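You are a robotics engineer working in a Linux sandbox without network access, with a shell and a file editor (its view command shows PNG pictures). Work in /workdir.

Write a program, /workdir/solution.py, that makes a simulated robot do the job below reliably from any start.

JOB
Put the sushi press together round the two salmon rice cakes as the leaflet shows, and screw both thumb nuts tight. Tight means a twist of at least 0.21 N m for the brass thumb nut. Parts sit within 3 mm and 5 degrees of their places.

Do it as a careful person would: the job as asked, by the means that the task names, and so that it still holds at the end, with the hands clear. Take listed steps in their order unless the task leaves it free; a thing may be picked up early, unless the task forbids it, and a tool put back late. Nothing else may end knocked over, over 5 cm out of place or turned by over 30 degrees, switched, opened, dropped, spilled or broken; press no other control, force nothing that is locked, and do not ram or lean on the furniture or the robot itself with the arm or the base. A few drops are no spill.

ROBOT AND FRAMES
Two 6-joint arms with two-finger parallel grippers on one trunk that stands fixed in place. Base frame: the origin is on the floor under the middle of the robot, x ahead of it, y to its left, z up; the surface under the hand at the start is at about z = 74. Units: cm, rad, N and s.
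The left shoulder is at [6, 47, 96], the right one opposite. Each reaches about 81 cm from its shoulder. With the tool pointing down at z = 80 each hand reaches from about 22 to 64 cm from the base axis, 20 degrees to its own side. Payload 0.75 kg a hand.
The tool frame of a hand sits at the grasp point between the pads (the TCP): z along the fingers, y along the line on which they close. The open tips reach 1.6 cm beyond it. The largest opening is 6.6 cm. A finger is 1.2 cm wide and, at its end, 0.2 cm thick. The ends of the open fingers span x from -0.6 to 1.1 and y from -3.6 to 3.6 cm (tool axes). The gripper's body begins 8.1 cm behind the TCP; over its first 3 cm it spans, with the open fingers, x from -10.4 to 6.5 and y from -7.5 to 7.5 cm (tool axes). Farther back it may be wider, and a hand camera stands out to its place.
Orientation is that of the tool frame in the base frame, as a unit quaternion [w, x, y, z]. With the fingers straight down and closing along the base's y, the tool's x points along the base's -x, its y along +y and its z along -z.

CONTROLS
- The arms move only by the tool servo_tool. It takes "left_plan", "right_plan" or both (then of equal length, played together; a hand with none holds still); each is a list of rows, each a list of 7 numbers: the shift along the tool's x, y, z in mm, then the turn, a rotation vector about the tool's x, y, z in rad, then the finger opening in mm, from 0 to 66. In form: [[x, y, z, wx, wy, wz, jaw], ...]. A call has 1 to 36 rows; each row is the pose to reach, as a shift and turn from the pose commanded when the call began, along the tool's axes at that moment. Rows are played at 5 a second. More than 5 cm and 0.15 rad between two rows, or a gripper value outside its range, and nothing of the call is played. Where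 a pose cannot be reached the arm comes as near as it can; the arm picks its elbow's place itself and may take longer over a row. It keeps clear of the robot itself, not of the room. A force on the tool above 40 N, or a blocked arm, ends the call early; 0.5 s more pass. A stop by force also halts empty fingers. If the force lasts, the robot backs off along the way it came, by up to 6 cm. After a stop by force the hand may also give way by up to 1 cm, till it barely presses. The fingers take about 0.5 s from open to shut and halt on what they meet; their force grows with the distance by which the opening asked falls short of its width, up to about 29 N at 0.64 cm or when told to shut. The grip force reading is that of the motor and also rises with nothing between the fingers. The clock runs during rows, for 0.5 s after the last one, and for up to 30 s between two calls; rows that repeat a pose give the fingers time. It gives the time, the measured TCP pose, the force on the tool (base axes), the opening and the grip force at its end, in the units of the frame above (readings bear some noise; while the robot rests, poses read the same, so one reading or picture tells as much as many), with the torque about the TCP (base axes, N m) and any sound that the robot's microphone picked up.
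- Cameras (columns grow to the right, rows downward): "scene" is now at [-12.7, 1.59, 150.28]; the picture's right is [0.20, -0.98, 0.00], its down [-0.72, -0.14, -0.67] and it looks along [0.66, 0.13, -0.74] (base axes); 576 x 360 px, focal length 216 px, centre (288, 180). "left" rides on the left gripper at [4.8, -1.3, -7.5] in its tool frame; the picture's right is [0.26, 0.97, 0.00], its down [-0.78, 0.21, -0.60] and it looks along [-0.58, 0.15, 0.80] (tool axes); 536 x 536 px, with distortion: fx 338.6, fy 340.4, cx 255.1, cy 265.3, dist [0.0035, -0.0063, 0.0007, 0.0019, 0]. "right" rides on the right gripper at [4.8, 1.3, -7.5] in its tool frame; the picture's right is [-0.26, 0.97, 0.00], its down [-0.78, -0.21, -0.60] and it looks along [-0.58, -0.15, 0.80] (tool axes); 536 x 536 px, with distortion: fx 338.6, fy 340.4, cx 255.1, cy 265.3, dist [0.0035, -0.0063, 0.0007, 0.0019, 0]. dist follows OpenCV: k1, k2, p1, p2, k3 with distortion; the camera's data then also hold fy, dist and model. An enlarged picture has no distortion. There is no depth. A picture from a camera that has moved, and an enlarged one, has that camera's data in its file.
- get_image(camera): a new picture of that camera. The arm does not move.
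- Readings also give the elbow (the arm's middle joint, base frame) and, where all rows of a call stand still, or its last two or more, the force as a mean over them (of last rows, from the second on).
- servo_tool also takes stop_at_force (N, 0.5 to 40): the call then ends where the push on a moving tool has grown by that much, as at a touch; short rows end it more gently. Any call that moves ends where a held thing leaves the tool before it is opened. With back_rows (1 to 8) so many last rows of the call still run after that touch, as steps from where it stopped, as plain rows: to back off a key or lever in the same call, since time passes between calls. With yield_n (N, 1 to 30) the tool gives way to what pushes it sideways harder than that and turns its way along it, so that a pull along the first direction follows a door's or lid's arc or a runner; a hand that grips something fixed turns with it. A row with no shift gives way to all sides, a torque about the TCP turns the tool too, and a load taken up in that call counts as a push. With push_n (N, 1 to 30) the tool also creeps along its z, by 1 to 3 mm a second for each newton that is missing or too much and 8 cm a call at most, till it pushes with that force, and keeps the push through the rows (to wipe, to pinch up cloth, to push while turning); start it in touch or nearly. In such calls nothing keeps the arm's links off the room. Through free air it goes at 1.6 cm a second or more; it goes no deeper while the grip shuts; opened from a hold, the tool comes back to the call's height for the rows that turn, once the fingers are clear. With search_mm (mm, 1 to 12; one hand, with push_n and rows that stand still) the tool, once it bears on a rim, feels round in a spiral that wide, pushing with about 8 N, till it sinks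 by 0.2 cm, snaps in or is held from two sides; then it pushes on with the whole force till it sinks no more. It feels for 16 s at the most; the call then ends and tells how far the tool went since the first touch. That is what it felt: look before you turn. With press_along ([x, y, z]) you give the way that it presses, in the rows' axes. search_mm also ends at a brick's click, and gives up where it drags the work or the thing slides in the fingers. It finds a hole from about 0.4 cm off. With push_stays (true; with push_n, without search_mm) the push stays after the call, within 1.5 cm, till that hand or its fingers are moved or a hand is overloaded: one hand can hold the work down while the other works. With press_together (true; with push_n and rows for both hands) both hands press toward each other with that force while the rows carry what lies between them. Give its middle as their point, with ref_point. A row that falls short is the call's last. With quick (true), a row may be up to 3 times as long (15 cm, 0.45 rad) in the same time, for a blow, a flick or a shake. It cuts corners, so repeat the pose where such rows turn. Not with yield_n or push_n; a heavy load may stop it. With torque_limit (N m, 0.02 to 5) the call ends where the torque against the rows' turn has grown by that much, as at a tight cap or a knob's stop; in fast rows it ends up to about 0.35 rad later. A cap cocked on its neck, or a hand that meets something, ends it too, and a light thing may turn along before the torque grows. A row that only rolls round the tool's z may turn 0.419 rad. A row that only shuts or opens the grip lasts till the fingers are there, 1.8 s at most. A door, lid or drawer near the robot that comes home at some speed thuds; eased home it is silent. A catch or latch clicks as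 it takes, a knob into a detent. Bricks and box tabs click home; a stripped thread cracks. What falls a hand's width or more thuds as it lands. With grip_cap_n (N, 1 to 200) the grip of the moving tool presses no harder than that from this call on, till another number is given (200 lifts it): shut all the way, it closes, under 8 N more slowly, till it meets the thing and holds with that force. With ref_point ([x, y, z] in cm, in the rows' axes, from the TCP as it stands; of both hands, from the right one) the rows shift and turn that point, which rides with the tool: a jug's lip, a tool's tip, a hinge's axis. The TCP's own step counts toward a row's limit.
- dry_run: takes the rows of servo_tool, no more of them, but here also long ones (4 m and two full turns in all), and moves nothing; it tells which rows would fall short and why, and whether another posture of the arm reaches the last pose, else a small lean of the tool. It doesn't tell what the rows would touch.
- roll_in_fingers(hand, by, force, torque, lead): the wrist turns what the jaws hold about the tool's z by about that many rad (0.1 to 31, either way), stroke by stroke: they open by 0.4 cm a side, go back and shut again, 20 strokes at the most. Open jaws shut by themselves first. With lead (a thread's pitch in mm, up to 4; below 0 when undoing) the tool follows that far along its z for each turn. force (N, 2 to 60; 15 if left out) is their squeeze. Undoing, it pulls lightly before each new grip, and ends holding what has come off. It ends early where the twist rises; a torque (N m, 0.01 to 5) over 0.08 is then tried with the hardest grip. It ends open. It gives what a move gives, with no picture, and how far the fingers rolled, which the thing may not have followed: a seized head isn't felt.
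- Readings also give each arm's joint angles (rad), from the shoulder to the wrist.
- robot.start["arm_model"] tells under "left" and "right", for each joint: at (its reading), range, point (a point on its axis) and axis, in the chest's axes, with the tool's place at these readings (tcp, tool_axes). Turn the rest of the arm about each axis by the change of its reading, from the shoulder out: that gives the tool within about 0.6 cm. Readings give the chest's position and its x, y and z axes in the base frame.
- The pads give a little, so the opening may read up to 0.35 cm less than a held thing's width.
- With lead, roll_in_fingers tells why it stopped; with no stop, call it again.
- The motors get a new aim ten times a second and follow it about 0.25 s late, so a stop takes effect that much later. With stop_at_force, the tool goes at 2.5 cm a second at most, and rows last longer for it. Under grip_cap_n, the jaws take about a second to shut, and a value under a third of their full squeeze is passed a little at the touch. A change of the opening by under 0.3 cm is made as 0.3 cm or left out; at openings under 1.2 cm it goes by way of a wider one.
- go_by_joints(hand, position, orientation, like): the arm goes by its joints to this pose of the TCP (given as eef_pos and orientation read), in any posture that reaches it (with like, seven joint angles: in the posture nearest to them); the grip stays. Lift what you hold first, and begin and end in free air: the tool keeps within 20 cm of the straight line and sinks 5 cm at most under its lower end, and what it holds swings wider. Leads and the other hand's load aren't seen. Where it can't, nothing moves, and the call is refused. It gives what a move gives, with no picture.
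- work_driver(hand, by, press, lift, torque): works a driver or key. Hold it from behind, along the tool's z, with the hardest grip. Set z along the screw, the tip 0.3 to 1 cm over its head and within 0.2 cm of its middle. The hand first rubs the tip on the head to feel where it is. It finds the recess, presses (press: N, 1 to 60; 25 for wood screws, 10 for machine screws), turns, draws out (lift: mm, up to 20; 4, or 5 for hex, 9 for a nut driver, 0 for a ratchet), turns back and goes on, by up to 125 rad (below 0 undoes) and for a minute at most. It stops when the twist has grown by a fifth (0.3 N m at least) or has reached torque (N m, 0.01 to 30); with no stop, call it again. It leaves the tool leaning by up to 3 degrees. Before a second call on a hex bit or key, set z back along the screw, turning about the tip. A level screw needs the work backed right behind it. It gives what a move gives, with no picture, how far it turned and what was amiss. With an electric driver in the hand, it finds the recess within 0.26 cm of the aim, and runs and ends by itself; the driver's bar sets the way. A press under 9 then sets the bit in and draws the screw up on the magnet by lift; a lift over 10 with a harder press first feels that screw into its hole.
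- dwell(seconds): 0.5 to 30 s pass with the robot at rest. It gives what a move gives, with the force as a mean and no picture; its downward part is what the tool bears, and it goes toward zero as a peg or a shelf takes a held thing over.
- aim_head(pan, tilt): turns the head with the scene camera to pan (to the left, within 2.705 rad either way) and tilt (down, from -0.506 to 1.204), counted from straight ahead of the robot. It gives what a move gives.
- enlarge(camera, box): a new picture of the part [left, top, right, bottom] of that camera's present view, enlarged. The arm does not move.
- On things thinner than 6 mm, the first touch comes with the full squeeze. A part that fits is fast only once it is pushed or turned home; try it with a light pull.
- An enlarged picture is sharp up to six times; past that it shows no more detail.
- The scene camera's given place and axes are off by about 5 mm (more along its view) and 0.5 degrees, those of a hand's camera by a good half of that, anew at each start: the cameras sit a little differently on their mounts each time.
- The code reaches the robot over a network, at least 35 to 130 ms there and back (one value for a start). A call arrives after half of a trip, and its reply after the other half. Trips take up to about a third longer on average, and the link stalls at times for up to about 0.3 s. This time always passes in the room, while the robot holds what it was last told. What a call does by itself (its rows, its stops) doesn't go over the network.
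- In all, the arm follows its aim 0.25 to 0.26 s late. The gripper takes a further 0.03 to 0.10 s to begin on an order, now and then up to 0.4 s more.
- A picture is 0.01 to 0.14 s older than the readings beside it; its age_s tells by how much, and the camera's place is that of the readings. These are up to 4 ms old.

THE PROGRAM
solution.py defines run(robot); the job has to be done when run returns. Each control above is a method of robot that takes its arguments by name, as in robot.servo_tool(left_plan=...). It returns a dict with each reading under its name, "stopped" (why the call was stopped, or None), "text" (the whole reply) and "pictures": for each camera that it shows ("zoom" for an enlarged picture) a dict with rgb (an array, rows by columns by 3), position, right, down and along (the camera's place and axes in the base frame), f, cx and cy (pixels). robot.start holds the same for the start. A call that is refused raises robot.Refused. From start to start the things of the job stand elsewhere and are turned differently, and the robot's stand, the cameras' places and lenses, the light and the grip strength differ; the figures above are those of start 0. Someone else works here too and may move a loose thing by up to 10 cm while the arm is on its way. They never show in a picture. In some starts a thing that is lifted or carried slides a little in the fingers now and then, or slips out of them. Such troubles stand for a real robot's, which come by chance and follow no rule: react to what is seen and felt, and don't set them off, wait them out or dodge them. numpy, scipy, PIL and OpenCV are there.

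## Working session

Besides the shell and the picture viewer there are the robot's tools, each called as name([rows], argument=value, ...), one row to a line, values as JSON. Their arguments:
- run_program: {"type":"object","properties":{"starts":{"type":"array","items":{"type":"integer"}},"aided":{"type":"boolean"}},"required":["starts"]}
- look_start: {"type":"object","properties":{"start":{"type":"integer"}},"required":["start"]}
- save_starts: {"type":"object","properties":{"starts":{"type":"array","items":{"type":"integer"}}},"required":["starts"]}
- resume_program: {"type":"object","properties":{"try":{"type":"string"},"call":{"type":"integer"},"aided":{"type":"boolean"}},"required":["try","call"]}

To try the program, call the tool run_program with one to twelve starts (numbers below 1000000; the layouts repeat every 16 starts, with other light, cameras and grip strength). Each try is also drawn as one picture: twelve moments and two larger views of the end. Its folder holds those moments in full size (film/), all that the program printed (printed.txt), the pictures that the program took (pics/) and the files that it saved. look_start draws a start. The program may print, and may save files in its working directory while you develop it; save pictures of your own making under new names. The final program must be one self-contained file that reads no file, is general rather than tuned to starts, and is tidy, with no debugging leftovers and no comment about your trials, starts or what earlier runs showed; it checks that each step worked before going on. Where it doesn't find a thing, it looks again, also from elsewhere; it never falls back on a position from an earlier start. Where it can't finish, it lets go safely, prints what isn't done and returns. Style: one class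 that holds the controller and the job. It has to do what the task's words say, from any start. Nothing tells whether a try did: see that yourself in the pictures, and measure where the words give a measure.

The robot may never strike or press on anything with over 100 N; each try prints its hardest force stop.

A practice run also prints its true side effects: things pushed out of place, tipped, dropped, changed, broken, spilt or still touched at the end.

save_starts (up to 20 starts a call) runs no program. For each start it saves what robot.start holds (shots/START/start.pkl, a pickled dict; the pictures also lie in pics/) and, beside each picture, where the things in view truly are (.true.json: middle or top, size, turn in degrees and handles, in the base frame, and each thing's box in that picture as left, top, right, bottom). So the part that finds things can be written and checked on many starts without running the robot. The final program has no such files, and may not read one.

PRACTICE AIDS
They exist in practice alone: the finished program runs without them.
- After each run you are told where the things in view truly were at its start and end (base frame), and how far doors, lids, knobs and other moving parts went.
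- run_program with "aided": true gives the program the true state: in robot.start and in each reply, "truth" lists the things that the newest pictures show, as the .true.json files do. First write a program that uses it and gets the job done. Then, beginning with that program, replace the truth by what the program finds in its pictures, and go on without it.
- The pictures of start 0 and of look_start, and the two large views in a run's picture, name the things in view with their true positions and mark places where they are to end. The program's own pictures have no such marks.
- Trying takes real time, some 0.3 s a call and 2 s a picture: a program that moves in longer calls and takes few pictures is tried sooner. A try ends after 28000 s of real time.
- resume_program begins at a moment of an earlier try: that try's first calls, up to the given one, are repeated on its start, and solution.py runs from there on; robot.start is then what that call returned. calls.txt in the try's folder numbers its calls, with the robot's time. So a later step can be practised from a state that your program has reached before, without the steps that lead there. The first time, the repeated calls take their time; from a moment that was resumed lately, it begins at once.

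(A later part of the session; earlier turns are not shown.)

```bash
cd /workdir; sed -n 370,730p dev/p6_job.py
```

```text
            if back:
                self.move(arm, thing.T @ grip @ pose(-Z * back))

    def take(self, way):
        arm, thing, grip = way.arm, way.thing, way.grip
        arm.tried.append(thing.T @ grip.T)
        self.approach(arm, thing, grip.T)
        T = thing.T @ grip.T
        self.set_jaw(arm, way.opening)
        if way.opening < grip.width + 1:
            self.move(arm, T @ pose(-Z * 3), step=1.0)
            self.settle(arm, T @ pose(-Z * 3), 0.1, 0.15)
        self.move(arm, T @ pose(-Z * 2), T @ pose(-Z * 0.5), step=1.0)
        self.settle(arm, T @ pose(-Z * 0.5), 0.2, 0.3)
        if self.lower(arm, T) > 0.35:
            raise RuntimeError(f"the fingers met something above the {thing.name}")
        self.settle(arm, T, 0.17, 0.1)
        hold = inverse(tool_of(arm)) @ thing.T
        hold[1, 3] -= carry(hold, carry(grip.T, PAD))[1]
        self.set_jaw(arm, 0, grip_cap_n=CAKE_GRIP if thing.name == "cake" else FULL_GRIP)
        self.set_jaw(arm, 0)
        if not -0.3 < grip.width - arm.width < (1.1 if thing.name == "cake" else 0.5):
            raise RuntimeError(f"the grip on the {thing.name} failed")
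        arm.load, arm.hold, thing.seat, thing.T = thing, hold, None, tool_of(arm) @ hold
        self.look(arm, thing, SHAKEN, helpers=True)
        if thing.seen > 25 and thing.support < 0.5:
            arm.load = None
            self.forget(thing)
            raise RuntimeError(f"the {thing.name} is not in the fingers as planned")
        self.move(arm, shifted(tool_of(arm), Z * 1.5), step=1.0)

    def aim_for(self, arm, goal, height=0.0):
        """The tool's pose that has the held part this high above the goal."""
        return shifted(nearest_like(arm.load.model, goal, arm.load.T) @ inverse(arm.hold), Z * height)

    def let_go(self, arm, way_out):
        """Opens the fingers as far as there is room, and draws them away in corrected steps."""
        part, arm.load, T = arm.load, None, tool_of(arm)
        part.model = MODELS[part.name]
        self.set_jaw(arm, best_opening(CAKE_SIDE if part.name == "cake" else arm.width + 0.1, T, bulk(self.things), [0])[0])
        for distance in (0.4, 1.0, 2.0, 4.0):
            self.move(arm, within_reach(arm, shifted(T, way_out * distance)), step=1.0)

    def spot_for(self, arm):
        """The nearest free spot on the table where the arm can leave what it holds, upright if possible."""
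        part, others, grip = arm.load, without(self.things, arm.load), Record(T=inverse(arm.hold))
        fixed, opened = bulk(others), gripper_bulk(arm.width + 1.0)
        for tilt in sorted(release_tilts(part.name)):
            spots = np.array([T for spot in free_spots(part.name, tilt, others, headings(8))
                              for T in (like_poses(part.model, spot) if tilt else [spot])]).reshape(-1, 4, 4)
            costs = holding_costs(arm, [grip], spots, 3.0)[:, 0] + 0.1 * np.linalg.norm(spots[:, :3, 3] - part.T[:3, 3], axis=1)
            for i in np.argsort(costs)[:40]:
                if np.isfinite(costs[i]) and gap_between(opened, spots[i] @ grip.T, fixed, 1, False) > 0.8:
                    return spots[i]
        raise RuntimeError(f"no room to put the {part.name} down")

    def set_down(self, arm, spot):
        thing = arm.load
        self.travel(arm, shifted(spot @ inverse(arm.hold), Z * 2.5))
        self.watch_load(arm, CARRIED)
        self.lower(arm, self.aim_for(arm, spot, -0.6))
        self.let_go(arm, -tool_of(arm)[:3, 2])
        spot = nearest_like(thing.model, spot, thing.T)
        thing.T = nudged(spot, difference(thing.T, spot) * [1, 1, 0, 0, 0, 1])

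    def put_down(self, way):
        """Moves a thing to a free spot on the table."""
        if way is None:
            raise RuntimeError("no way to move a part on")
        self.take(way)
        self.set_down(way.arm, way.goal)

    def goal_of(self, seat):
        """Where a part has to go in. That follows the long boards' slots where these guide it."""
        shift = swing = 0.0
        if seat.name in ("short board", "block"):
            places = [carry(inverse(self.base.T), thing.T[:3, 3]) for thing in self.riders() if thing.name == "long board"]
            shift = np.mean([x for x, _, _ in places])
            swing = np.mean([-(x - shift) / y for x, y, _ in places]) * (1.0 if seat.name == "short board" else 0.5)
        return self.base.T @ shifted(seat.local @ flat_pose(0, 0, swing, 0), X * shift)

    def watch_load(self, arm, spread=STEADY):
        """Measures how the held part sits in the fingers, searching farther where it seems to have slid."""
        self.look(arm, arm.load, spread, helpers=True)
        if arm.load.support < 0.65:
            self.look(arm, arm.load, SLID, helpers=True)

    def line_up(self, arm, seat, height):
        """Brings the held part over its seat by what the cameras see."""
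        for _ in range(4):
            self.settle(arm, self.aim_for(arm, self.goal_of(seat), height), 0.08, 0.25)
            self.watch_load(arm)
            if arm.load.support < 0.5:
                raise RuntimeError(f"the {seat.name} is not in the fingers as it was")
            off = difference(self.aim_for(arm, self.goal_of(seat), height), tool_of(arm))
            if length(off[:2]) < 0.15 and abs(off[2]) < 0.4 and length(off[3:]) < 0.015:
                return

    def sinks_to(self, arm, seat, height, dither):
        """Lowers the held part, and tells whether it got there without catching or pushing a board aside."""
        left = self.lower(arm, shifted(self.aim_for(arm, self.goal_of(seat), height), dither))
        self.watch_load(arm, SHAKEN)
        off = mismatch(arm.load.model, arm.load.T, shifted(self.goal_of(seat), Z * height))
        leaning = [max(np.hypot(*thing.T[:2, 2]), 0.55 - thing.support) for thing in self.riders()
                   if thing.name == "long board" and thing.seen > 40]
        self.note("sink", height, "left", left, "off", off, np.array(leaning))  # DEV
        return left < 0.25 and off < 0.4 and max(leaning, default=0) < 0.05

    def insert(self, arm, seat):
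        """Lowers the held part into its seat. Where it catches, it is lifted and tried again."""
        stages = [seat.entry - 0.45, seat.drop] if seat.entry > 2 else [seat.drop]
        for attempt in range(7):
            self.line_up(arm, seat, seat.entry + 0.7)
            dither = turn(Z * 2.4 * attempt) @ X * 0.03 * max(0, attempt - 2)
            if all(self.sinks_to(arm, seat, height, dither) for height in stages):
                return self.line_up(arm, seat, seat.drop) if seat.name == "cake" else None
            self.move(arm, self.aim_for(arm, self.goal_of(seat), seat.entry + 1.0), step=0.7)
        raise RuntimeError(f"the {seat.name} does not go in")

    def fit_part(self, way, seat):
        arm, part = way.arm, way.thing
        self.take(way)
        self.travel(arm, shifted(way.goal @ inverse(arm.hold), Z * (seat.entry + 2.5)))
        self.watch_from_aside(self.other(arm), part)
        self.watch_load(arm, CARRIED)
        self.insert(arm, seat)
        self.let_go(arm, Z)
        self.set_jaw(arm, FULL_OPENING)
        part.T = self.home_of(part, seat)
        self.look(arm, part, DROPPED_IN, helpers=True)
        self.note("seated", difference(part.T, self.home_of(part, seat)) * [1, 1, 1, 57, 57, 57], part.support)  # DEV
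        if part.support < 0.5 or self.off_home(part, seat) > 0.33:
            if part.support < 0.7:
                self.forget(part)
            raise RuntimeError(f"the {seat.name} did not go home")
        part.seat = seat

    def twist(self, arm, nut, angle, pitch=0.0, wound=False):
        """Turns the tool clockwise about the nut's axis, and gives the torque with which it then holds."""
        step = -angle * np.r_[Z * pitch / (2 * np.pi), Z]
        path = [nudged(tool_of(arm), step * share, nut.T[:3, 3]) for share in np.linspace(0, 1, 2 + int(abs(angle) / 0.135))[1:]]
        self.follow([arm], [path + path[-1:] * 3], wound)
        return -arm.wrench[3:] @ forward(arm, arm.q)[0][:3, 2]

    def turn_home(self, arm, nut, friction):
        """One slow stroke. Tells whether the torque rose to that of a tight nut."""
        self.set_jaw(arm, 0, grip_cap_n=FULL_GRIP)
        missing = NUT_TORQUE
        while missing > 0 and roll_of(arm) > -2.7:
            missing = NUT_TORQUE + friction - self.twist(arm, nut, np.clip(missing, 0.04, 0.27), THREAD_PITCH, True)
            self.note("turn", arm.q[5], arm.width, NUT_TORQUE - missing)  # DEV
        return missing <= 0

    def screw_down(self, nut):
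        """Spins the nut down its stud with a light grip, stroke by stroke, and tightens it by the wrist's torque."""
        def grip(height):
            line = nut.T[:3, 3] - arm.shoulder
            return tool_pose(nut.T[:3, 3] + Z * (0.75 + height), np.arctan2(line[1], line[0]) + STROKE / 2, 0, TURNING_PAD)

        arm = min(self.arms, key=lambda arm: holding_costs(arm, TURNING_GRIPS, [nut.T], 4.0).min())
        self.travel(arm, within_reach(arm, grip(4)))
        self.set_jaw(arm, 4.4)
        sweep = [thing for yaw in headings(12) for thing in gripper_things(tool_of(arm) @ flat_pose(0, 0, yaw, 2), arm.width)]
        self.watch_from_aside(self.other(arm), nut, sweep)
        self.look(arm, nut, ON_STUD, helpers=True)
        self.move(arm, grip(1.5), grip(0.2), step=0.7)
        frictions = []
        for _ in range(16):
            self.look(arm, nut, ON_STUD, helpers=True)
            sunk = (self.base.T @ nut.seat.local)[2, 3] - nut.T[2, 3]
            self.note("nut", sunk, nut.support, np.array(frictions))  # DEV
            if nut.support < 0.4:
                raise RuntimeError("the nut is not on its stud")
            self.settle(arm, grip(0), 0.08, 0.05)
            self.set_jaw(arm, 0, grip_cap_n=SPINNING_GRIP)
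            self.set_jaw(arm, 0)
            if abs(arm.width - 2 * NUT_RADIUS) > 0.4:
                raise RuntimeError("the grip on the nut failed")
            if sunk < THREAD_LENGTH - 0.16:
                frictions.append(self.twist(arm, nut, STROKE, THREAD_PITCH))
            else:
                nut.tight = self.turn_home(arm, nut, np.clip(np.median(frictions or 0.05), 0.02, 0.12))
            self.set_jaw(arm, 4.4)
            if nut.tight:
                return self.move(arm, within_reach(arm, shifted(tool_of(arm), Z * 4)), step=1.0)
            self.twist(arm, nut, roll_of(arm) - STROKE / 2)
        raise RuntimeError("the nut does not get tight")

    # ------------------------------------------------------------ steps

    def way_to_table(self, part, station, keep_clear=()):
        seat = part.seat or next(seat for seat in self.open_seats() if seat.name == part.name)
        return way_to_table(self.arms, part, seat, station, without(self.things, part), keep_clear)

    def slide_base(self, path):
        """Slides the base along the path, each hand holding one post."""
        base = self.base
        holds = []
        for arm in self.arms:
            post = max((pose(X * x) for x in (POST_X, -POST_X)), key=lambda T: arm.side * (base.T @ T)[1, 3])
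            costs = holding_costs(arm, POST_GRIPS, [T @ post for T in path], 1.0).max(axis=0) + grip_costs(POST_GRIPS)
            fixed, opened = bulk(self.things), gripper_bulk(4.0)
            for k in np.argsort(costs)[:30]:
                costs[k] += tightness(gap_between(opened, base.T @ post @ POST_GRIPS[k].T, fixed, 1.0), 1.0) - 100
            holds.append(post @ POST_GRIPS[int(np.argmin(costs))].T)
            self.approach(arm, base, holds[-1])
            self.set_jaw(arm, 4.0)
        for arm, hold in zip(self.arms, holds):
            self.move(arm, base.T @ hold, step=1.0)
            self.settle(arm, base.T @ hold, 0.15, 0.3)
            self.set_jaw(arm, 0, grip_cap_n=FULL_GRIP)
            if abs(arm.width - 2 * POST_RADIUS) > 0.5:
                raise RuntimeError("the grip on a post failed")
        self.follow(self.arms, [[T @ hold for T in path] for hold in holds])
        for _ in range(2):
            self.follow(self.arms, [[path[-1] @ hold] for hold in holds], wound=True)
        base.T = path[-1]
        for arm in self.arms:
            self.set_jaw(arm, 4.0)
            self.move(arm, tool_of(arm) @ pose(-Z * 7), step=1.5)

    def fill(self, seat):
        goals, grips = like_poses(MODELS[seat.name], self.goal_of(seat)), grips_for(seat)
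        parts = [thing for thing in self.loose() if thing.name == seat.name]
        parts = list(filter(self.is_on_base, parts)) or parts
        ways = [best_way(self.arms, part, goals, np.zeros(len(goals)), grips, without(self.things, part), seat.entry + 2.5,
                         seat.drop) for part in parts]
        way = min(filter(None, ways), key=lambda way: way.cost, default=None)
        self.note("way", seat.name, way and (way.arm.name, way.cost, way.grip.cost))  # DEV
        if way is not None and way.cost < 12:
            return self.fit_part(way, seat)
        relays = [self.way_to_table(part, self.base.T) for part in parts]
        relay = min(filter(None, relays), key=lambda way: way.cost, default=None)
        self.note("relay", relay and (relay.arm.name, relay.cost, relay.goal[:3, 3]))  # DEV
        if way is not None and (relay is None or way.cost < relay.cost + 3):
            return self.fit_part(way, seat)
        self.put_down(relay)

    def prepare(self):
        for arm in self.arms:
            self.go_to_park(arm)
        self.call("aim_head", pan=0.08, tilt=0.86)
        self.head.T = camera_pose(self.call("get_image", camera="scene")["pictures"]["scene"])
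        for arm in self.arms:
            self.calibrate_mount(arm)

    def take_stock(self):
        """Looks over the table with the hands out of the way, and seeks whatever is missing."""
        for arm in self.outermost_first():
            self.park(arm)
        if self.is_missing("base"):
            self.first_scan()
        else:
            self.scan()
        for name in ["base", *RESTS]:
            while self.is_missing(name):
                needed = name in ("base", self.open_seats()[0].name)
                if not self.search(name, needed):
                    if not needed:
                        break
                    self.troubles += MOST_TROUBLES // 3
                    raise RuntimeError(f"a {name} is not to be found")

    def slack_nuts(self):
        return [thing for thing in self.riders() if thing.name == "nut" and not thing.tight]

    def in_the_way(self, seat):
        """The parts on the base that belong to later steps and keep the seat from being filled, the latest first."""
        later = list(RESTS)[list(RESTS).index(seat.name) + 1:]
        return [thing for name in reversed(later) for thing in self.things
                if thing.name == name and self.is_on_base(thing) and (name != "cake" or thing.seat is None)]

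    def next_step(self):
        self.take_stock()
        seats = self.open_seats()
        if self.slack_nuts():
            return self.screw_down(self.slack_nuts()[0])
        if not seats:
            self.finished = True
            return
        for part in self.in_the_way(seats[0])[:1]:
            if part.tight:
                raise RuntimeError(f"a {seats[0].name} is out of place under the nuts")
            return self.put_down(self.way_to_table(part, self.base.T))
        slide = best_slide(self.arms, self.base, seats, self.loose())
        if slide is None:
            self.fill(seats[0])
        elif slide.blockers:
            swept = [new_thing("base", T) for T in slide.path[::3] + slide.path[-1:]]
            self.put_down(self.way_to_table(slide.blockers[0], slide.path[-1], swept))
        else:
            self.slide_base(slide.path)

    # ------------------------------------------------------------ troubles

    def attempt(self, action, *arguments):
        """Does an action, and tells whether it went through."""
        try:
            action(*arguments)
            return True
        except (RuntimeError, ValueError, self.robot.Refused) as trouble:
            print(f"Trouble: {trouble}.")
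            self.trouble(trouble)  # DEV
            return False

    def free_hand(self, arm):
        """Sets down what the hand still holds, and takes the hand up and away."""
        self.set_jaw(arm, arm.jaw)
        if arm.load is not None and arm.width < 0.5:
            self.forget(arm.load)
            arm.load = None
        if arm.load is not None:
            self.move(arm, within_reach(arm, shifted(tool_of(arm), Z * 5)), step=1.0)
            self.set_down(arm, self.spot_for(arm))
        elif not is_parked(arm):
            self.set_jaw(arm, max(arm.jaw, arm.width + 0.6))
            self.move(arm, within_reach(arm, tool_of(arm) @ pose(-Z * 4)), step=1.0)
        self.park(arm)

    def abandon(self, arm):
        """The last resort: lowers what the hand holds onto whatever is below it, and leaves straight up."""
        if arm.load is not None:
            self.attempt(self.lower, arm, shifted(tool_of(arm), -Z * 25))
            self.forget(arm.load)
            arm.load = None
        self.set_jaw(arm, arm.width + 1.0)
        self.send([arm], [line_of_poses([arm.command, shifted(arm.command, Z * max(0, 98 - arm.command[2, 3]))], 2.0)])
        self.go_to_park(arm)

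    def clear_hands(self):
        busy = self.outermost_first()
        for action in (self.free_hand, self.free_hand, self.free_hand, self.abandon):
            busy = [arm for arm in busy if not self.attempt(action, arm)]

    def work(self):
        for _ in range(MOST_STEPS):
            if not self.attempt(self.next_step):
                self.troubles += 1
                self.clear_hands()
            if self.finished:
                return print("The press is together, and both nuts are tight.")
            if self.troubles >= MOST_TROUBLES:
                break
        self.clear_hands()
        undone = [f"fitting a {seat.name}" for seat in self.open_seats()] + ["tightening a nut"] * len(self.slack_nuts())
        print("Not done:", ", ".join(undone or ["the last check"]))

    def run(self):
        self.prepare()
        self.work()


def run(robot):
    SushiPressJob(robot).run()
```

```bash
cd /workdir; cat dev/devjob.py dev/build.py dev/res.sh dev/nt.sh dev/rep.sh dev/ed.py dev/t_sim.py solution.py
```

```text
"""development wrapper: logs calls, fits and notes; snapshots each look for offline replay"""
import re,sys,os,time,traceback,pickle,copy,io
sys.path.insert(0,'/workdir/dev')
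import p6_job, p3_find, dbg
from p6_job import *
p6_job.MOST_TROUBLES=10; DROPS=[]; SEED=0
np.set_printoptions(linewidth=200,precision=2,suppress=True)
IDS={id(m):('m',n) for n,m in MODELS.items()}|{id(x):('s',i) for i,x in enumerate(SEATS)}
class Pk(pickle.Pickler):
    def persistent_id(s,o): return IDS.get(id(o))
class Un(pickle.Unpickler):
    def persistent_load(s,p): return MODELS[p[1]] if p[0]=='m' else SEATS[p[1]]
def dumps(o):
    b=io.BytesIO(); Pk(b).dump(o); return b.getvalue()
def loads(b): return Un(io.BytesIO(b)).load()
def pack(p): return {**p,'rgb':cv2.imencode('.png',p['rgb'],[cv2.IMWRITE_PNG_COMPRESSION,1])[1]}
def unpack(p): return {**p,'rgb':cv2.imdecode(p['rgb'],1)}
OWN=('rng','carries','drops','robot','odd','part','f','n','t0','rt','steps','tc','truth','last_fit','pics','out','feed','overview')
class Dev(SushiPressJob):
    verbose=True; out='ov'; feed=None
    def __init__(s,robot):
        s.f=open('notes.txt','w'); os.makedirs('ov',exist_ok=True); os.makedirs('snap',exist_ok=True); s.setup()
        pickle.dump({k:v for k,v in robot.start.items()},open('start.pkl','wb'))
        super().__init__(robot)
        s.rng=np.random.default_rng(int(abs(robot.start['left_eef_pos'][0])*1000)+SEED); s.carries={}
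        s.drops=[(n,int(s.rng.integers(1,1+c))) for n,c in (g[s.rng.integers(len(g))] for g in DROPS)]; s.note('drops',s.drops)
    def setup(s):
        s.odd=set(); s.n=0; s.t0=time.time(); s.rt=0; s.steps=[]; s.tc=0; s.truth=None; s.pics=[]
        def fit_(views,subjects,things,freedoms,*a):
            m=p3_find.fit(views,subjects,things,freedoms,*a); s.last_fit=(views,m,freedoms); return m
        p6_job.fit=fit_
    def note(s,*a):
        print(f'[{s.n} t={s.rt:.0f} w={time.time()-s.t0:.0f}]',*[round(float(x),3) if isinstance(x,(float,np.floating)) else x for x in a],file=s.f,flush=True)
    def call(s,control,**k):
        if s.feed is not None:
            if control not in('get_image','enlarge'): raise KeyboardInterrupt('replay wants to move')
            return {'pictures':{n:unpack(p) for n,p in s.feed.pop(0).items()}}
        t=time.time()
        try: r=super().call(control,**k)
        except s.robot.Refused as e: s.n+=1; s.note('REFUSED',control,e); raise
        s.tc+=time.time()-t; s.n+=1; s.rt=r.get('time',s.rt)
        if control in('get_image','enlarge'): s.pics.append(r['pictures'])
        if r.get('truth'): s.truth=r['truth']
        if r.get('truth'): s.track_truth(r['truth'])
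        text=' | '.join(l for l in r['text'].split('\n') if not l.startswith(('left_','right_','chest','head','time','truth')))
        key=re.sub(r'[-0-9.]+','#',text)
        if control not in('get_image','enlarge') and (key not in s.odd or r.get('stopped') or 'sound' in text or 'heard' in text or 'command' in text): s.odd.add(key); s.note('TEXT',control,text[:600])
        return r
    def trouble(s,e):
        s.note('TROUBLE',e,[f.name for f in traceback.extract_tb(e.__traceback__) if 'devjob' not in f.filename][2:])
        if isinstance(e,ValueError): s.note('EXC',traceback.format_exc())
    def first_scan(s):
        s.snapped('first_scan',(),{}); s.overlay('scan'); s.note('first',len(s.things),[d for d in p3_find.DEBUG if not d[1] or d[1][0][0]<0.7]); p3_find.DEBUG.clear()
    def search(s,name,th):
        s.note('>> search',name,th); pickle.dump((dumps(s.state()),[dict(rgb=v.rgb.astype(np.float16),focal=v.focal,centre=v.centre,size=v.size) for v in s.overview],s.truth),open(f'snap/search{s.n}.pkl','wb'))
        r=super().search(name,th)
        if not r: s.note('search failed',p3_find.DEBUG); p3_find.DEBUG.clear()
        return r
    def track_truth(s,truth):
        for t in truth:
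            if t['tilt']>20 and (t['name'],round(t['tilt']/20)) not in s.odd: s.odd.add((t['name'],round(t['tilt']/20))); s.note('TILTED',t['name'],t['centre'],t['yaw'],t['tilt'])
    def follow(s,arms,paths,wound=False,**k):
        before=[tool_of(a) for a in arms]
        super().follow(arms,paths,wound,**k)
        for a,p,b in zip(arms,paths,before):
            s.steps.append((s.n,a.name,len(p),wound,difference(p[-1],b),difference(tool_of(a),p[-1]),a.q.copy(),a.q-joints_for(a,a.command,a.q)[0],a.wrench))
            if s.verbose: s.note('   mv',a.name[0],len(p),'want',difference(p[-1],b)[:3],'err',difference(tool_of(a),p[-1])[:3],np.degrees(difference(tool_of(a),p[-1])[3:]).round(1),'F',a.wrench[:3].round(0))
    def overlay(s,tag):
        views,m,fr=s.last_fit
        ims=[dbg.overlay(v,None,m) for v in views]
        ims=[cv2.resize(i,None,fx=536/i.shape[0],fy=536/i.shape[0],interpolation=cv2.INTER_AREA) if i.shape[0]>536 else i for i in ims]
        cv2.imwrite(f'{s.out}/{s.n:04d}_{tag}.jpg',np.hstack([np.pad(i,((0,536-i.shape[0]),(0,0),(0,0))) for i in ims])[...,::-1])
    def state(s): return {k:v for k,v in vars(s).items() if k not in OWN}
    def snapped(s,name,a,k):
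        b=dumps((s.state(),name,a,k)); s.pics=[]
        try: return getattr(SushiPressJob,name)(s,*a,**k)
        finally:
            if s.feed is None: pickle.dump((b,[{n:pack(p) for n,p in d.items()} for d in s.pics],s.truth,dumps(s.state())),open(f'snap/{s.n}.pkl','wb'))
    def look(s,arm,part=None,*a,**k):
        r=s.snapped('look',(arm,part,*a),k); s.overlay('look')
        fr=s.last_fit[2]; f=lambda x:(x.total[:3],np.degrees(x.total[3:]).round(1))
        s.note('look',arm.name[0],'hand',*f(fr[0]),*(('part',*f([x for x in fr if x.bodies[0] is part][-1]),round(part.support,2),int(part.seen)) if part is not None else ()),
               *(('obs',*f(fr[1])) if k.get('helpers') else ()),' '.join(f'{t.name[:2]}{t.support:.1f}' for t in s.things if t.seen>10 and t.support<0.75))
        return r
    def scan(s,*a,**k):
        r=s.snapped('scan',a,k); s.overlay('scan')
        s.note('scan',len(s.things),' '.join(f'{t.name[:2]}{t.support:.2f}' for t in s.things if t.support<0.85),p3_find.DEBUG if s.things and len(p3_find.DEBUG)<8 else ''); p3_find.DEBUG.clear()
        return r
    def load_state(s,run,n):
        "the state after snapshot n of that run"
        vars(s).update(loads(pickle.load(open(f'/workdir/runs/{run}/snap/{n}.pkl','rb'))[3]))
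        s.n=n
        for t in s.things: t.model=MODELS[t.name]
    def travel(s,arm,T,margin=2.2):
        if arm.load is not None and DROPS:
            name=arm.load.name; s.carries[name]=s.carries.get(name,0)+1
            if (name,s.carries[name]) in s.drops:
                fixed=bulk(without(s.things,arm.load)+arm_things(s.other(arm)))
                path=line_of_poses([tool_of(arm),*route(arm,tool_of(arm),T,s.moving_bulk(arm),fixed,margin)],2.0)
                k=min(len(path)-1,s.rng.integers(5,16)); tip=path[k]
                for _ in range(20):
                    c=path[k]@pose(R=turn(s.rng.uniform(-1,1,3)*[0.4,0.7,0]))
                    if np.isfinite(strain(arm,c)) and gap_between(s.moving_bulk(arm),c,fixed,1)>0.5: tip=c; break
                s.follow([arm],[path[:k+1]+line_of_poses([path[k],tip],2.0)])
                s.note('DROP',name,arm.load.T[:3,3]); s.set_jaw(arm,arm.width+2.5); s.set_jaw(arm,0)
                if s.truth: s.note('LANDED',[(t['centre'],t['yaw'],t['tilt']) for t in s.truth if name.split()[0] in t['name']])
                raise RuntimeError('practice drop of '+name)
        super().travel(arm,T,margin)
    def set_jaw(s,arm,o,**k):
        super().set_jaw(arm,o,**k)
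        if o==0: s.note('grip',arm.name,arm.width)
for name in 'take put_down fit_part slide_base screw_down line_up lower free_hand'.split():
    def wrap_(name=name):
        orig=getattr(SushiPressJob,name)
        def f(s,*a,**k):
            s.note('>>',name,*[getattr(x,'name',x if isinstance(x,float) else '') for x in a]); return orig(s,*a,**k)
        setattr(Dev,name,f)
    wrap_()
def replay(run,n,quiet=False):
    b,pics,truth,after=pickle.load(open(f'/workdir/runs/{run}/snap/{n}.pkl','rb')); st,name,a,k=loads(b)
    j=Dev.__new__(Dev); j.f=io.StringIO() if quiet else sys.stdout; j.setup(); vars(j).update(st); j.feed=pics; j.n=n; j.out='/tmp/ov'; os.makedirs(j.out,exist_ok=True)
    j.robot=Record(start=pickle.load(open(f'/workdir/runs/{run}/start.pkl','rb'))); j.truth=truth
    j.part=a[1] if len(a)>1 else None
    getattr(j,name)(*a,**k); return j
def run(robot,script=None):
    j=Dev(robot)
    try: (script or Dev.run)(j)
    except BaseException as e:
        j.note('EXC',traceback.format_exc()); print('EXC',repr(e))
    finally:
        j.note('end'); pickle.dump(j.steps,open('steps.pkl','wb'))
def resume(run_,n,then=lambda j:j.work()):
    def script(j): j.load_state(run_,n); then(j)
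    def go(robot):
        robot.start=pickle.load(open(f'/workdir/runs/{run_}/start.pkl','rb')); run(robot,script)
    return go
if __name__=='__main__':
    import glob
    r=glob.glob(f'/workdir/runs/{int(sys.argv[1]):03d}_*')[0].split('/')[-1]
    for n in sys.argv[2:]: replay(r,int(n))
"""concatenates p1..p6 into one file, without the DEV lines"""
import glob,re,sys
text=''
for f in sorted(glob.glob('/workdir/dev/p[1-6]_*.py')):
    part=''.join(l for l in open(f) if not l.rstrip().endswith('# DEV')).strip('\n')
    text+=part+'\n\n\n'
text=re.sub(r'\n{4,}','\n\n\n',text).rstrip('\n')+'\n'
open(sys.argv[1] if len(sys.argv)>1 else '/workdir/solution.py','w').write(text)
print(text.count('\n'),'lines')
#!/bin/bash
# res.sh RUN N : solution.py resumes from snapshot N of RUN;  res.sh : plain dev run
if [ -z "$1" ]; then printf "import sys; sys.path.insert(0,'/workdir/dev')\nfrom devjob import run\n" > /workdir/solution.py
else printf "import sys; sys.path.insert(0,'/workdir/dev')\nimport devjob\ndef run(robot): devjob.resume('$1',$2)(robot)\n" > /workdir/solution.py; fi
#!/bin/bash
# nt.sh RUNDIRPREFIX [pattern]: notes without moves
cat /workdir/runs/$1*/notes.txt | grep -v "${2:-   mv\|>> lower\|>> take\|>> line_up\|^  }" | sed 's/ t=[0-9]* w=[0-9]*//; s/np.float64//g; s/  */ /g; s/\([0-9]\.[0-9][0-9]\)[0-9][0-9]*/\1/g' | cut -c1-190
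#!/bin/bash
# rep.sh NNN: summary of each try of a run
for d in /workdir/runs/$1*; do echo "== $(basename $d) $(tail -1 $d/notes.txt) $(tail -1 $d/printed.txt | cut -c1-80)"; grep "TROUBLE\|TILTED\|TEXT\|EXC\|REFUSED\|Error" $d/notes.txt | grep -v "TEXT [a-z_]* \(left\|right\) joints allow[^|]*\(|[^|]*joints allow[^|]*\)\?$" | sed 's/ t=[0-9]* w=[0-9]*//; s/| \(left\|right\) joints allow[^|]*//g' | cut -c1-${2:-230}; done
def sub(f,a,b,cnt=1):
    s=open(f).read(); assert a in s,(f,a); open(f,'w').write(s.replace(a,b,cnt))
def between(f,a,b,new):
    s=open(f).read(); i=s.index(a); j=s.index(b,i) if b else len(s); open(f,'w').write(s[:i]+new+s[j:])
"""kinematic stand-in for the robot: tests planning and routes on the true layouts"""
from t_plan import layout
from p6_job import *
import pickle,sys,time,traceback
np.set_printoptions(linewidth=200,precision=1,suppress=True)
class S(SushiPressJob):
    rows=0; worst=0; loud=False
    def note(s,*a): pass
    def trouble(s,e): print([f.name for f in traceback.extract_tb(e.__traceback__)][2:],end=' ')
    def call(s,control,**k): return {'stopped':None}
    def go_to_park(s,a): a.q=posture_for(a,parked(a)); a.command=parked(a)
    def follow(s,arms,paths,wound=False,**k):
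        s.rows+=max(map(len,paths))
        for a,p in zip(arms,paths):
            for T in p:
                q,miss=readings_for(a,T,a.q)
                if miss>0.3: print(f'MISS({a.name[0]} {miss:.1f} {q})',end=' ')
                if miss>1.5: raise RuntimeError('cannot reach')
                s.worst=max(s.worst,np.abs(q-a.q).max()); a.q=q
            a.command=tool_of(a)
            if a.load is not None: a.load.T=tool_of(a)@a.hold
    def set_jaw(s,a,o,**k):
        a.jaw=min(o,FULL_OPENING); a.width=a.jaw if o else s.expect
    def take(s,way): s.expect=way.grip.width; super().take(way)
    def put_down(s,w):
        if w: 
            tl=lambda T:np.degrees(np.arccos(-T[2,2]))*np.sign(-T[2,0])
            print(f'[{w.thing.name} {w.arm.name[0]} c={w.cost:.1f} {np.degrees(tilt_of(w.thing.T)):.0f}->{np.degrees(tilt_of(w.goal)):.0f} w{w.grip.width:.1f}+{w.opening-w.grip.width:.1f} tool {tl(w.thing.T@w.grip.T):.0f}->{tl(w.goal@w.grip.T):.0f}]',end=' ')
        super().put_down(w)
        if 30<np.degrees(tilt_of(w.thing.T))<50: w.thing.T=flat_pose(*w.thing.T[:2,3],0.3)
        if 120<np.degrees(tilt_of(w.thing.T))<140: w.thing.T=flat_pose(*w.thing.T[:2,3],yaw_of(w.thing.T),0)@resting_pose(w.thing.name,90)
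    def slide_base(s,path):
        s.expect=1.7; T=s.base.T; super().slide_base(path); print('SLIDE',s.base.T[:2,3],end=' ')
        for t in s.riders(): t.T=s.base.T@t.seat.local
    def look(s,*a,**k):
        for t in s.things: t.support,t.seen=1,100
    def scan(s,*a,**k): pass
    def lower(s,arm,T,*a,**k):
        s.follow([arm],[[T]]); return 0
    def screw_down(s,nut): nut.tight=True
    def fit_part(s,w,seat):
        print(f'{seat.name[:3]} {w.arm.name[0]} {w.cost:.1f}+{w.opening-w.grip.width:.1f}',end='; '); super().fit_part(w,seat)
    def watch_from_aside(s,*a):
        r=super().watch_from_aside(*a)
        if not r: print('NOWATCH',end=' ')
        return r
def new(l):
    j=S(Record(start=pickle.load(open(f'/workdir/shots/{l}/start.pkl','rb')),Refused=KeyError)); j.things=layout(l); j.head.T=camera_pose(j.robot.start['pictures']['scene'])
    for a in j.arms: j.go_to_park(a)
    return j
if __name__=='__main__':
  for l in map(int,sys.argv[1:]):
    t0=time.time(); print('\n',l,end=' '); j=new(l); j.work()
    print('rows',j.rows,'jump',round(j.worst,2),'time',round(time.time()-t0,1))
import sys; sys.path.insert(0,'/workdir/dev')
import devjob
devjob.DROPS=[[('long board',2)],[('short board',3)],[('block',2),('bar',2),('nut',4)]]
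from devjob import run
```

```bash
cd /workdir; cp solution.py /tmp/stub_drops.py; dev/py dev/build.py; cp solution.py /tmp/built_030.py; grep -n "DEBUG\|self.note\|self.trouble(" solution.py; python3 -c "import solution"; rm -rf __pycache__
```

```text
1936 lines
```

run_program(starts=[44,45])

```text
start 44: the program ran to its end; ended at 1521 s after 1075 calls; force stops 0; side effects: none; picture: runs/030_start44/film.png
truly, at the start (base frame, cm): sushi press base middle [55.1, 7.8, 80.3], turned -101.0 degrees; long slotted board middle [44.8, 37.5, 76.4], turned -82.0 degrees; salmon rice cake middle [39.1, -15.6, 76.4], turned -102.0 degrees; pressing block middle [53.1, -12.7, 75.8], turned -94.0 degrees; long slotted board middle [52.1, 36.7, 76.4], turned -89.0 degrees; salmon rice cake middle [36.9, -23.3, 76.4], turned -109.0 degrees; pressing block middle [56.7, -24.0, 75.8], turned -82.0 degrees; short slotted board middle [61.6, 40.7, 76.1], turned 16.0 degrees; short slotted board middle [66.3, 33.9, 76.1], turned 15.0 degrees; short slotted board middle [60.8, 27.4, 76.1], turned 10.0 degrees; clamp bar middle [40.5, 5.3, 74.8], turned -99.0 degrees; brass thumb nut middle [66.6, -15.0, 74.8], turned 64.0 degrees; brass thumb nut middle [65.3, -27.3, 74.8], turned 79.0 degrees; blue oblong platter middle [38.0, -19.5, 74.4], turned -106.0 degrees
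truly, at the end (base frame, cm): sushi press base middle [30.7, 2.7, 80.3], turned -91.0 degrees; long slotted board middle [27.5, 2.7, 78.2], turned -91.0 degrees; pressing block middle [30.7, 5.8, 81.4], turned -91.0 degrees; long slotted board middle [33.9, 2.6, 78.2], turned -91.0 degrees; pressing block middle [30.7, -0.5, 81.4], turned -1.0 degrees; short slotted board middle [30.7, 2.7, 78.5], turned -1.0 degrees; short slotted board middle [30.6, -3.7, 78.5], turned -1.0 degrees; short slotted board middle [30.8, 9.1, 78.5], turned -1.0 degrees; clamp bar middle [30.6, 2.7, 84.0], turned -91.0 degrees; brass thumb nut middle [30.5, -8.5, 85.7], turned 109.0 degrees; brass thumb nut middle [30.9, 13.9, 85.7], turned 93.0 degrees; blue oblong platter middle [38.0, -19.9, 74.4], turned -105.0 degrees
Trouble: the left hand has no clear way.
Trouble: the left hand has no clear way.
Trouble: the left hand has no clear way.
Trouble: the left hand has no clear way.
The press is together, and both nuts are tight.

start 45: the program ran to its end; ended at 1572 s after 1086 calls; force stops 0; side effects: none; picture: runs/030_start45/film.png
truly, at the start (base frame, cm): sushi press base middle [58.1, 6.5, 80.3], turned -104.0 degrees; long slotted board middle [33.9, 25.6, 76.4], turned -94.0 degrees; salmon rice cake middle [40.5, -19.4, 76.4], turned -89.0 degrees; pressing block middle [53.0, -16.8, 75.8], turned -82.0 degrees; long slotted board middle [48.0, 32.0, 76.4], turned -65.0 degrees; salmon rice cake middle [40.1, -27.4, 76.4], turned -96.0 degrees; pressing block middle [54.7, -27.5, 75.8], turned -61.0 degrees; short slotted board middle [53.1, 42.9, 76.1], turned -1.0 degrees; short slotted board middle [62.7, 33.8, 76.1], turned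 21.0 degrees; short slotted board middle [62.9, 27.9, 76.1], turned 9.0 degrees; clamp bar middle [39.8, 6.4, 74.8], turned -92.0 degrees; brass thumb nut middle [64.3, -14.2, 74.8], turned 120.0 degrees; brass thumb nut middle [62.8, -24.8, 74.8], turned 67.0 degrees; blue oblong platter middle [40.3, -23.4, 74.4], turned -93.0 degrees
truly, at the end (base frame, cm): sushi press base middle [32.6, 0.8, 80.3], turned -91.0 degrees; long slotted board middle [35.8, 0.7, 78.2], turned -91.0 degrees; salmon rice cake middle [32.7, 4.1, 78.0], turned -91.0 degrees; pressing block middle [32.7, 3.9, 81.4], turned -91.0 degrees; long slotted board middle [29.4, 0.8, 78.2], turned -91.0 degrees; pressing block middle [32.6, -2.4, 81.4], turned -1.0 degrees; short slotted board middle [32.6, 0.7, 78.5], turned -1.0 degrees; short slotted board middle [32.8, 7.2, 78.5], turned -1.0 degrees; short slotted board middle [32.4, -5.6, 78.5], turned -1.0 degrees; clamp bar middle [32.6, 0.8, 84.0], turned -91.0 degrees; brass thumb nut middle [32.9, 12.0, 85.7], turned 86.0 degrees; brass thumb nut middle [32.4, -10.4, 85.7], turned 78.0 degrees; blue oblong platter middle [40.3, -23.4, 74.4], turned -93.0 degrees
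The press is together, and both nuts are tight.
```

```bash
cd /workdir; dev/rep.sh 029 200 | head -150
```

```text
== 029_start32 [1202 t=1760 w=1324] end The press is together, and both nuts are tight.
[1] TEXT go_by_joints 
[92] TILTED long slotted board [50.3, 27.2, 91.4] -94.0 29
[93] TEXT servo_tool left joints allow a turn about the tool's z of: [1.92, -4.014] | heard: thud
[94] TROUBLE practice drop of long board ['fill', 'fit_part']
[338] TROUBLE practice drop of short board ['fill', 'fit_part']
[645] TEXT servo_tool left joints allow a turn about the tool's z of: [2.967, -2.967] | stopped in row 4 (left hand): the held thing left the tool; the commanded pose is now the measured one
[645] TROUBLE stopped in row 4 (left hand): the held thing left the tool; the commanded pose is now the measured one ['fill', 'fit_part', 'follow', 'send']
[674] TEXT servo_tool left joints allow a turn about the tool's z of: [2.967, -3.142] | stopped in row 4 (left hand): the held thing left the tool; the commanded pose is now the measured one
[674] TROUBLE stopped in row 4 (left hand): the held thing left the tool; the commanded pose is now the measured one ['fill', 'fit_part', 'travel', 'move', 'follow', 'send']
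== 029_start33 [1367 t=2090 w=2086] end The press is together, and both nuts are tight.
[1] TEXT go_by_joints 
[91] TILTED long slotted board [35.2, 16.7, 91.4] -71.0 22
[93] TROUBLE practice drop of long board ['fill', 'fit_part']
[486] TILTED short slotted board [55.5, 22.2, 85.1] 3.0 27
[487] TILTED short slotted board [59.8, 21.5, 74.6] -12.0 90
[488] TROUBLE practice drop of short board ['fill', 'fit_part']
[1080] TILTED brass thumb nut [54.3, -41.2, 74.8] -138.0 180
[1080] TEXT servo_tool right joints allow a turn about the tool's z of: [2.618, -3.316] | heard: thud
[1081] TROUBLE practice drop of nut ['fill', 'fit_part']
[1109] TILTED brass thumb nut [52.8, -39.6, 78.2] -178.0 90
[1358] TEXT servo_tool right hand out of reach, approached as far as the arm can: row 1 (row 1: the arm can't take that pose from this posture; short by 0.0 cm and 0.052 rad) 
== 029_start34 [1302 t=1921 w=1648] end The press is together, and both nuts are tight.
[1] TEXT go_by_joints 
[23] TILTED clamp bar [46.5, 9.0, 89.1] -86.0 24
[24] TILTED long slotted board [41.0, 28.6, 74.6] -97.0 90
[24] TILTED clamp bar [45.9, 8.0, 74.8] -85.0 180
[25] TROUBLE practice drop of bar ['put_down', 'set_down']
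[162] TROUBLE the left hand has no clear way ['fill', 'put_down', 'take', 'approach', 'travel']
[168] TROUBLE the left hand has no clear way ['fill', 'put_down', 'take', 'approach', 'travel']
[192] TROUBLE practice drop of long board ['fill', 'put_down', 'set_down']
[207] TROUBLE the left hand has no clear way ['fill', 'put_down', 'take', 'approach', 'travel']
[213] TROUBLE the left hand has no clear way ['fill', 'put_down', 'take', 'approach', 'travel']
[462] TROUBLE practice drop of short board ['fill', 'fit_part']
[466] TROUBLE the left hand cannot reach ['park', 'travel', 'move', 'follow', 'commands_for']
[469] TROUBLE the left hand cannot reach ['park', 'travel', 'move', 'follow', 'commands_for']
[471] TROUBLE the left hand cannot reach ['move', 'follow', 'commands_for']
== 029_start35 [1320 t=2015 w=1409] end The press is together, and both nuts are tight.
[1] TEXT go_by_joints 
[145] TILTED long slotted board [48.5, 31.5, 91.4] -117.0 29
[146] TEXT servo_tool left joints allow a turn about the tool's z of: [4.189, -1.745] | heard: thud
[147] TROUBLE practice drop of long board ['fill', 'fit_part']
[348] TILTED short slotted board [47.3, 13.1, 85.4] 0.0 31
[349] TILTED short slotted board [42.7, 15.7, 74.6] -24.0 90
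[350] TROUBLE practice drop of short board ['fill', 'fit_part']
[774] TROUBLE the left hand cannot reach ['fill', 'fit_part', 'take', 'approach', 'travel', 'move', 'follow', 'commands_for']
[959] TROUBLE the left hand has no clear way ['take_stock', 'park', 'travel']
[963] TROUBLE the left hand has no clear way ['park', 'travel']
[966] TROUBLE the left hand has no clear way ['park', 'travel']
[969] TROUBLE the left hand has no clear way ['park', 'travel']
[1027] TILTED brass thumb nut [49.3, -10.8, 74.8] 36.0 180
[1027] TEXT servo_tool right joints allow a turn about the tool's z of: [3.491, -2.443] | heard: thud
[1028] TROUBLE practice drop of nut ['fill', 'fit_part']
[1066] TILTED brass thumb nut [52.7, -20.5, 77.9] 60.0 91
[1078] TILTED brass thumb nut [53.0, -20.7, 75.4] 60.0 90
== 029_start36 [1284 t=1943 w=1563] end The press is together, and both nuts are tight.
[1] TEXT go_by_joints 
[24] TEXT servo_tool left joints allow a turn about the tool's z of: [2.269, -3.665] | stopped in row 4 (left hand): the held thing left the tool; the commanded pose is now the measured one
[24] TROUBLE stopped in row 4 (left hand): the held thing left the tool; the commanded pose is now the measured one ['put_down', 'set_down', 'travel', 'move', 'follow', 'send']
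[170] TILTED long slotted board [52.1, 27.9, 74.6] -87.0 90
[171] TROUBLE practice drop of long board ['fill', 'fit_part']
[421] TILTED short slotted board [57.0, 24.6, 85.0] -13.0 22
[422] TILTED short slotted board [56.2, 37.5, 74.6] 20.0 90
[423] TROUBLE practice drop of short board ['fill', 'fit_part']
[1083] TEXT servo_tool right joints allow a turn about the tool's z of: [3.142, -2.793] | heard: thud
[1084] TROUBLE practice drop of nut ['fill', 'fit_part']
== 029_start37 [1486 t=2309 w=2152] end The press is together, and both nuts are tight.
[1] TEXT go_by_joints 
[155] TILTED long slotted board [47.7, 24.6, 91.3] -105.0 38
[156] TILTED long slotted board [48.9, 33.5, 74.6] -109.0 90
[156] TEXT servo_tool left joints allow a turn about the tool's z of: [1.92, -4.189] | heard: thud
[157] TROUBLE practice drop of long board ['fill', 'fit_part']
[460] TILTED short slotted board [59.7, 22.7, 87.1] 27.0 31
[461] TILTED short slotted board [69.2, 35.9, 74.6] 5.0 90
[461] TILTED short slotted board [62.6, 29.5, 76.1] 37.0 180
[462] TROUBLE practice drop of short board ['fill', 'fit_part']
[490] TROUBLE the short board is not where it was ['fill', 'put_down', 'take', 'approach']
[792] TEXT servo_tool right joints allow a turn about the tool's z of: [2.793, -3.142] | heard: thud
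[793] TROUBLE practice drop of block ['fill', 'fit_part']
[1176] TILTED brass thumb nut [51.3, -27.6, 74.8] 58.0 180
[1176] TEXT servo_tool right joints allow a turn about the tool's z of: [2.618, -3.316] | stopped in row 4 (right hand): the held thing left the tool; the commanded pose is now the measured one
[1176] TROUBLE stopped in row 4 (right hand): the held thing left the tool; the commanded pose is now the measured one ['fill', 'fit_part', 'travel', 'move', 'follow', 'send']
[1210] TILTED brass thumb nut [55.4, -44.4, 77.6] 28.0 88
[1238] TROUBLE the fingers met something above the nut ['fill', 'put_down', 'take']
== 029_start38 [1316 t=1953 w=1306] end The press is together, and both nuts are tight.
[1] TEXT go_by_joints 
[137] TILTED long slotted board [49.7, 30.3, 88.9] -84.0 27
[138] TILTED long slotted board [51.9, 26.6, 74.6] -93.0 90
[139] TROUBLE practice drop of long board ['fill', 'fit_part']
[412] TEXT servo_tool left joints allow a turn about the tool's z of: [4.014, -2.094] | heard: thud
[413] TROUBLE practice drop of short board ['fill', 'fit_part']
[804] TILTED brass thumb nut [38.9, 10.5, 90.8] 83.0 24
[805] TILTED brass thumb nut [42.2, 7.9, 74.8] 160.0 180
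[805] TEXT servo_tool left joints allow a turn about the tool's z of: [3.316, -2.618] | heard: thud, thud
[806] TROUBLE practice drop of nut ['fill', 'fit_part']
[834] TILTED brass thumb nut [48.1, 19.2, 81.7] 0.0 90
== 029_start39 [1301 t=1908 w=1369] end The press is together, and both nuts are tight.
[1] TEXT go_by_joints 
[142] TILTED long slotted board [37.5, 25.9, 91.9] -153.0 26
[143] TILTED long slotted board [40.4, 27.0, 74.6] -145.0 90
[143] TEXT servo_tool left joints allow a turn about the tool's z of: [4.538, -1.571] | heard: thud
[144] TROUBLE practice drop of long board ['fill', 'fit_part']
[505] TILTED short slotted board [65.5, 27.2, 74.6] -34.0 90
[505] TEXT servo_tool left joints allow a turn about the tool's z of: [2.269, -3.665] | heard: thud
[506] TROUBLE practice drop of short board ['fill', 'fit_part']
[681] TILTED pressing block [48.9, -7.7, 88.7] -84.0 25
[682] TILTED pressing block [45.8, -3.0, 76.0] -2.0 119
[683] TROUBLE practice drop of block ['fill', 'fit_part']
[711] TILTED pressing block [52.1, -4.1, 79.3] 91.0 41
== 029_start40 [489 t=791 w=1230] end Not done: fitting a cake, fitting a short board, fitting a short board, fitting 
[1] TEXT go_by_joints 
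[25] TEXT servo_tool left joints allow a turn about the tool's z of: [2.094, -3.84] | heard: thud
[26] TROUBLE practice drop of bar ['put_down', 'set_down']
[54] TILTED clamp bar [34.0, 15.9, 78.1] -60.0 40
[86] TROUBLE the bar is not where it was ['put_down', 'take', 'approach']
[243] TILTED long slotted board [51.1, 32.8, 87.0] -86.0 24
[244] TILTED long slotted board [48.6, 35.7, 74.6] -93.0 90
[245] TROUBLE practice drop of long board ['fill', 'fit_part']
[449] TROUBLE the base is not to be seen ['take_stock', 'scan']
[455] TROUBLE the base is not to be seen ['take_stock', 'scan']
[461] TROUBLE the base is not to be seen ['take_stock', 'scan']
[467] TROUBLE the base is not to be seen ['take_stock', 'scan']
[473] TROUBLE the base is not to be seen ['take_stock', 'scan']
[479] TROUBLE the base is not to be seen ['take_stock', 'scan']
[485] TROUBLE the base is not to be seen ['take_stock', 'scan']
== 029_start41 [247 t=500 w=823] end Not done: fitting a long board, fitting a long board, fitting a cake, fitting a 
[1] TEXT go_by_joints 
[16] TROUBLE the bar is not where it was ['put_down', 'take', 'approach']
[47] TEXT servo_tool left joints allow a turn about the tool's z of: [2.443, -3.491] | stopped in row 8 (left hand): the held thing left the tool; the commanded pose is now the measured one
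[47] TROUBLE stopped in row 8 (left hand): the held thing left the tool; the commanded pose is now the measured one ['put_down', 'set_down', 'travel', 'move', 'follow', 'send']
[80] TEXT servo_tool right joints allow a turn about the tool's z of: [3.491, -2.443] | stopped in row 1 (right hand): the held thing left the tool; the commanded pose is now the measured one
[80] TROUBLE stopped in row 1 (right hand): the held thing left the tool; the commanded pose is now the measured one ['put_down', 'set_down', 'travel', 'move', 'follow', 'send']
[179] TILTED long slotted board [39.8, 22.9, 74.6] -79.0 90
[180] TROUBLE practice drop of long board ['fill', 'fit_part']
[209] TEXT servo_tool left joints allow a turn about the tool's z of: [2.443, -3.491] | stopped in row 34 (left hand): the held thing left the tool; the commanded pose is now the measured one
[209] TROUBLE stopped in row 34 (left hand): the held thing left the tool; the commanded pose is now the measured one ['fill', 'fit_part', 'travel', 'move', 'follow', 'send']
[219] TROUBLE the base is not to be seen ['take_stock', 'scan']
[225] TROUBLE the base is not to be seen ['take_stock', 'scan']
[231] TROUBLE the base is not to be seen ['take_stock', 'scan']
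[237] TROUBLE the base is not to be seen ['take_stock', 'scan']
[243] TROUBLE the base is not to be seen ['take_stock', 'scan']
== 029_start42 [567 t=767 w=688] end Not done: fitting a short board, fitting a block, fitting a block, fitting a bar
[1] TEXT go_by_joints 
[146] TILTED long slotted board [44.3, 33.6, 89.3] -99.0 35
[147] TILTED long slotted board [45.9, 27.9, 74.6] -83.0 90
[147] TEXT servo_tool left joints allow a turn about the tool's z of: [1.047, -5.061] | heard: thud
[148] TROUBLE practice drop of long board ['fill', 'fit_part']
[504] TILTED short slotted board [58.7, 18.3, 85.6] 17.0 36
[505] TILTED short slotted board [65.0, 11.5, 74.6] 12.0 90
[506] TROUBLE practice drop of short board ['fill', 'fit_part']
```

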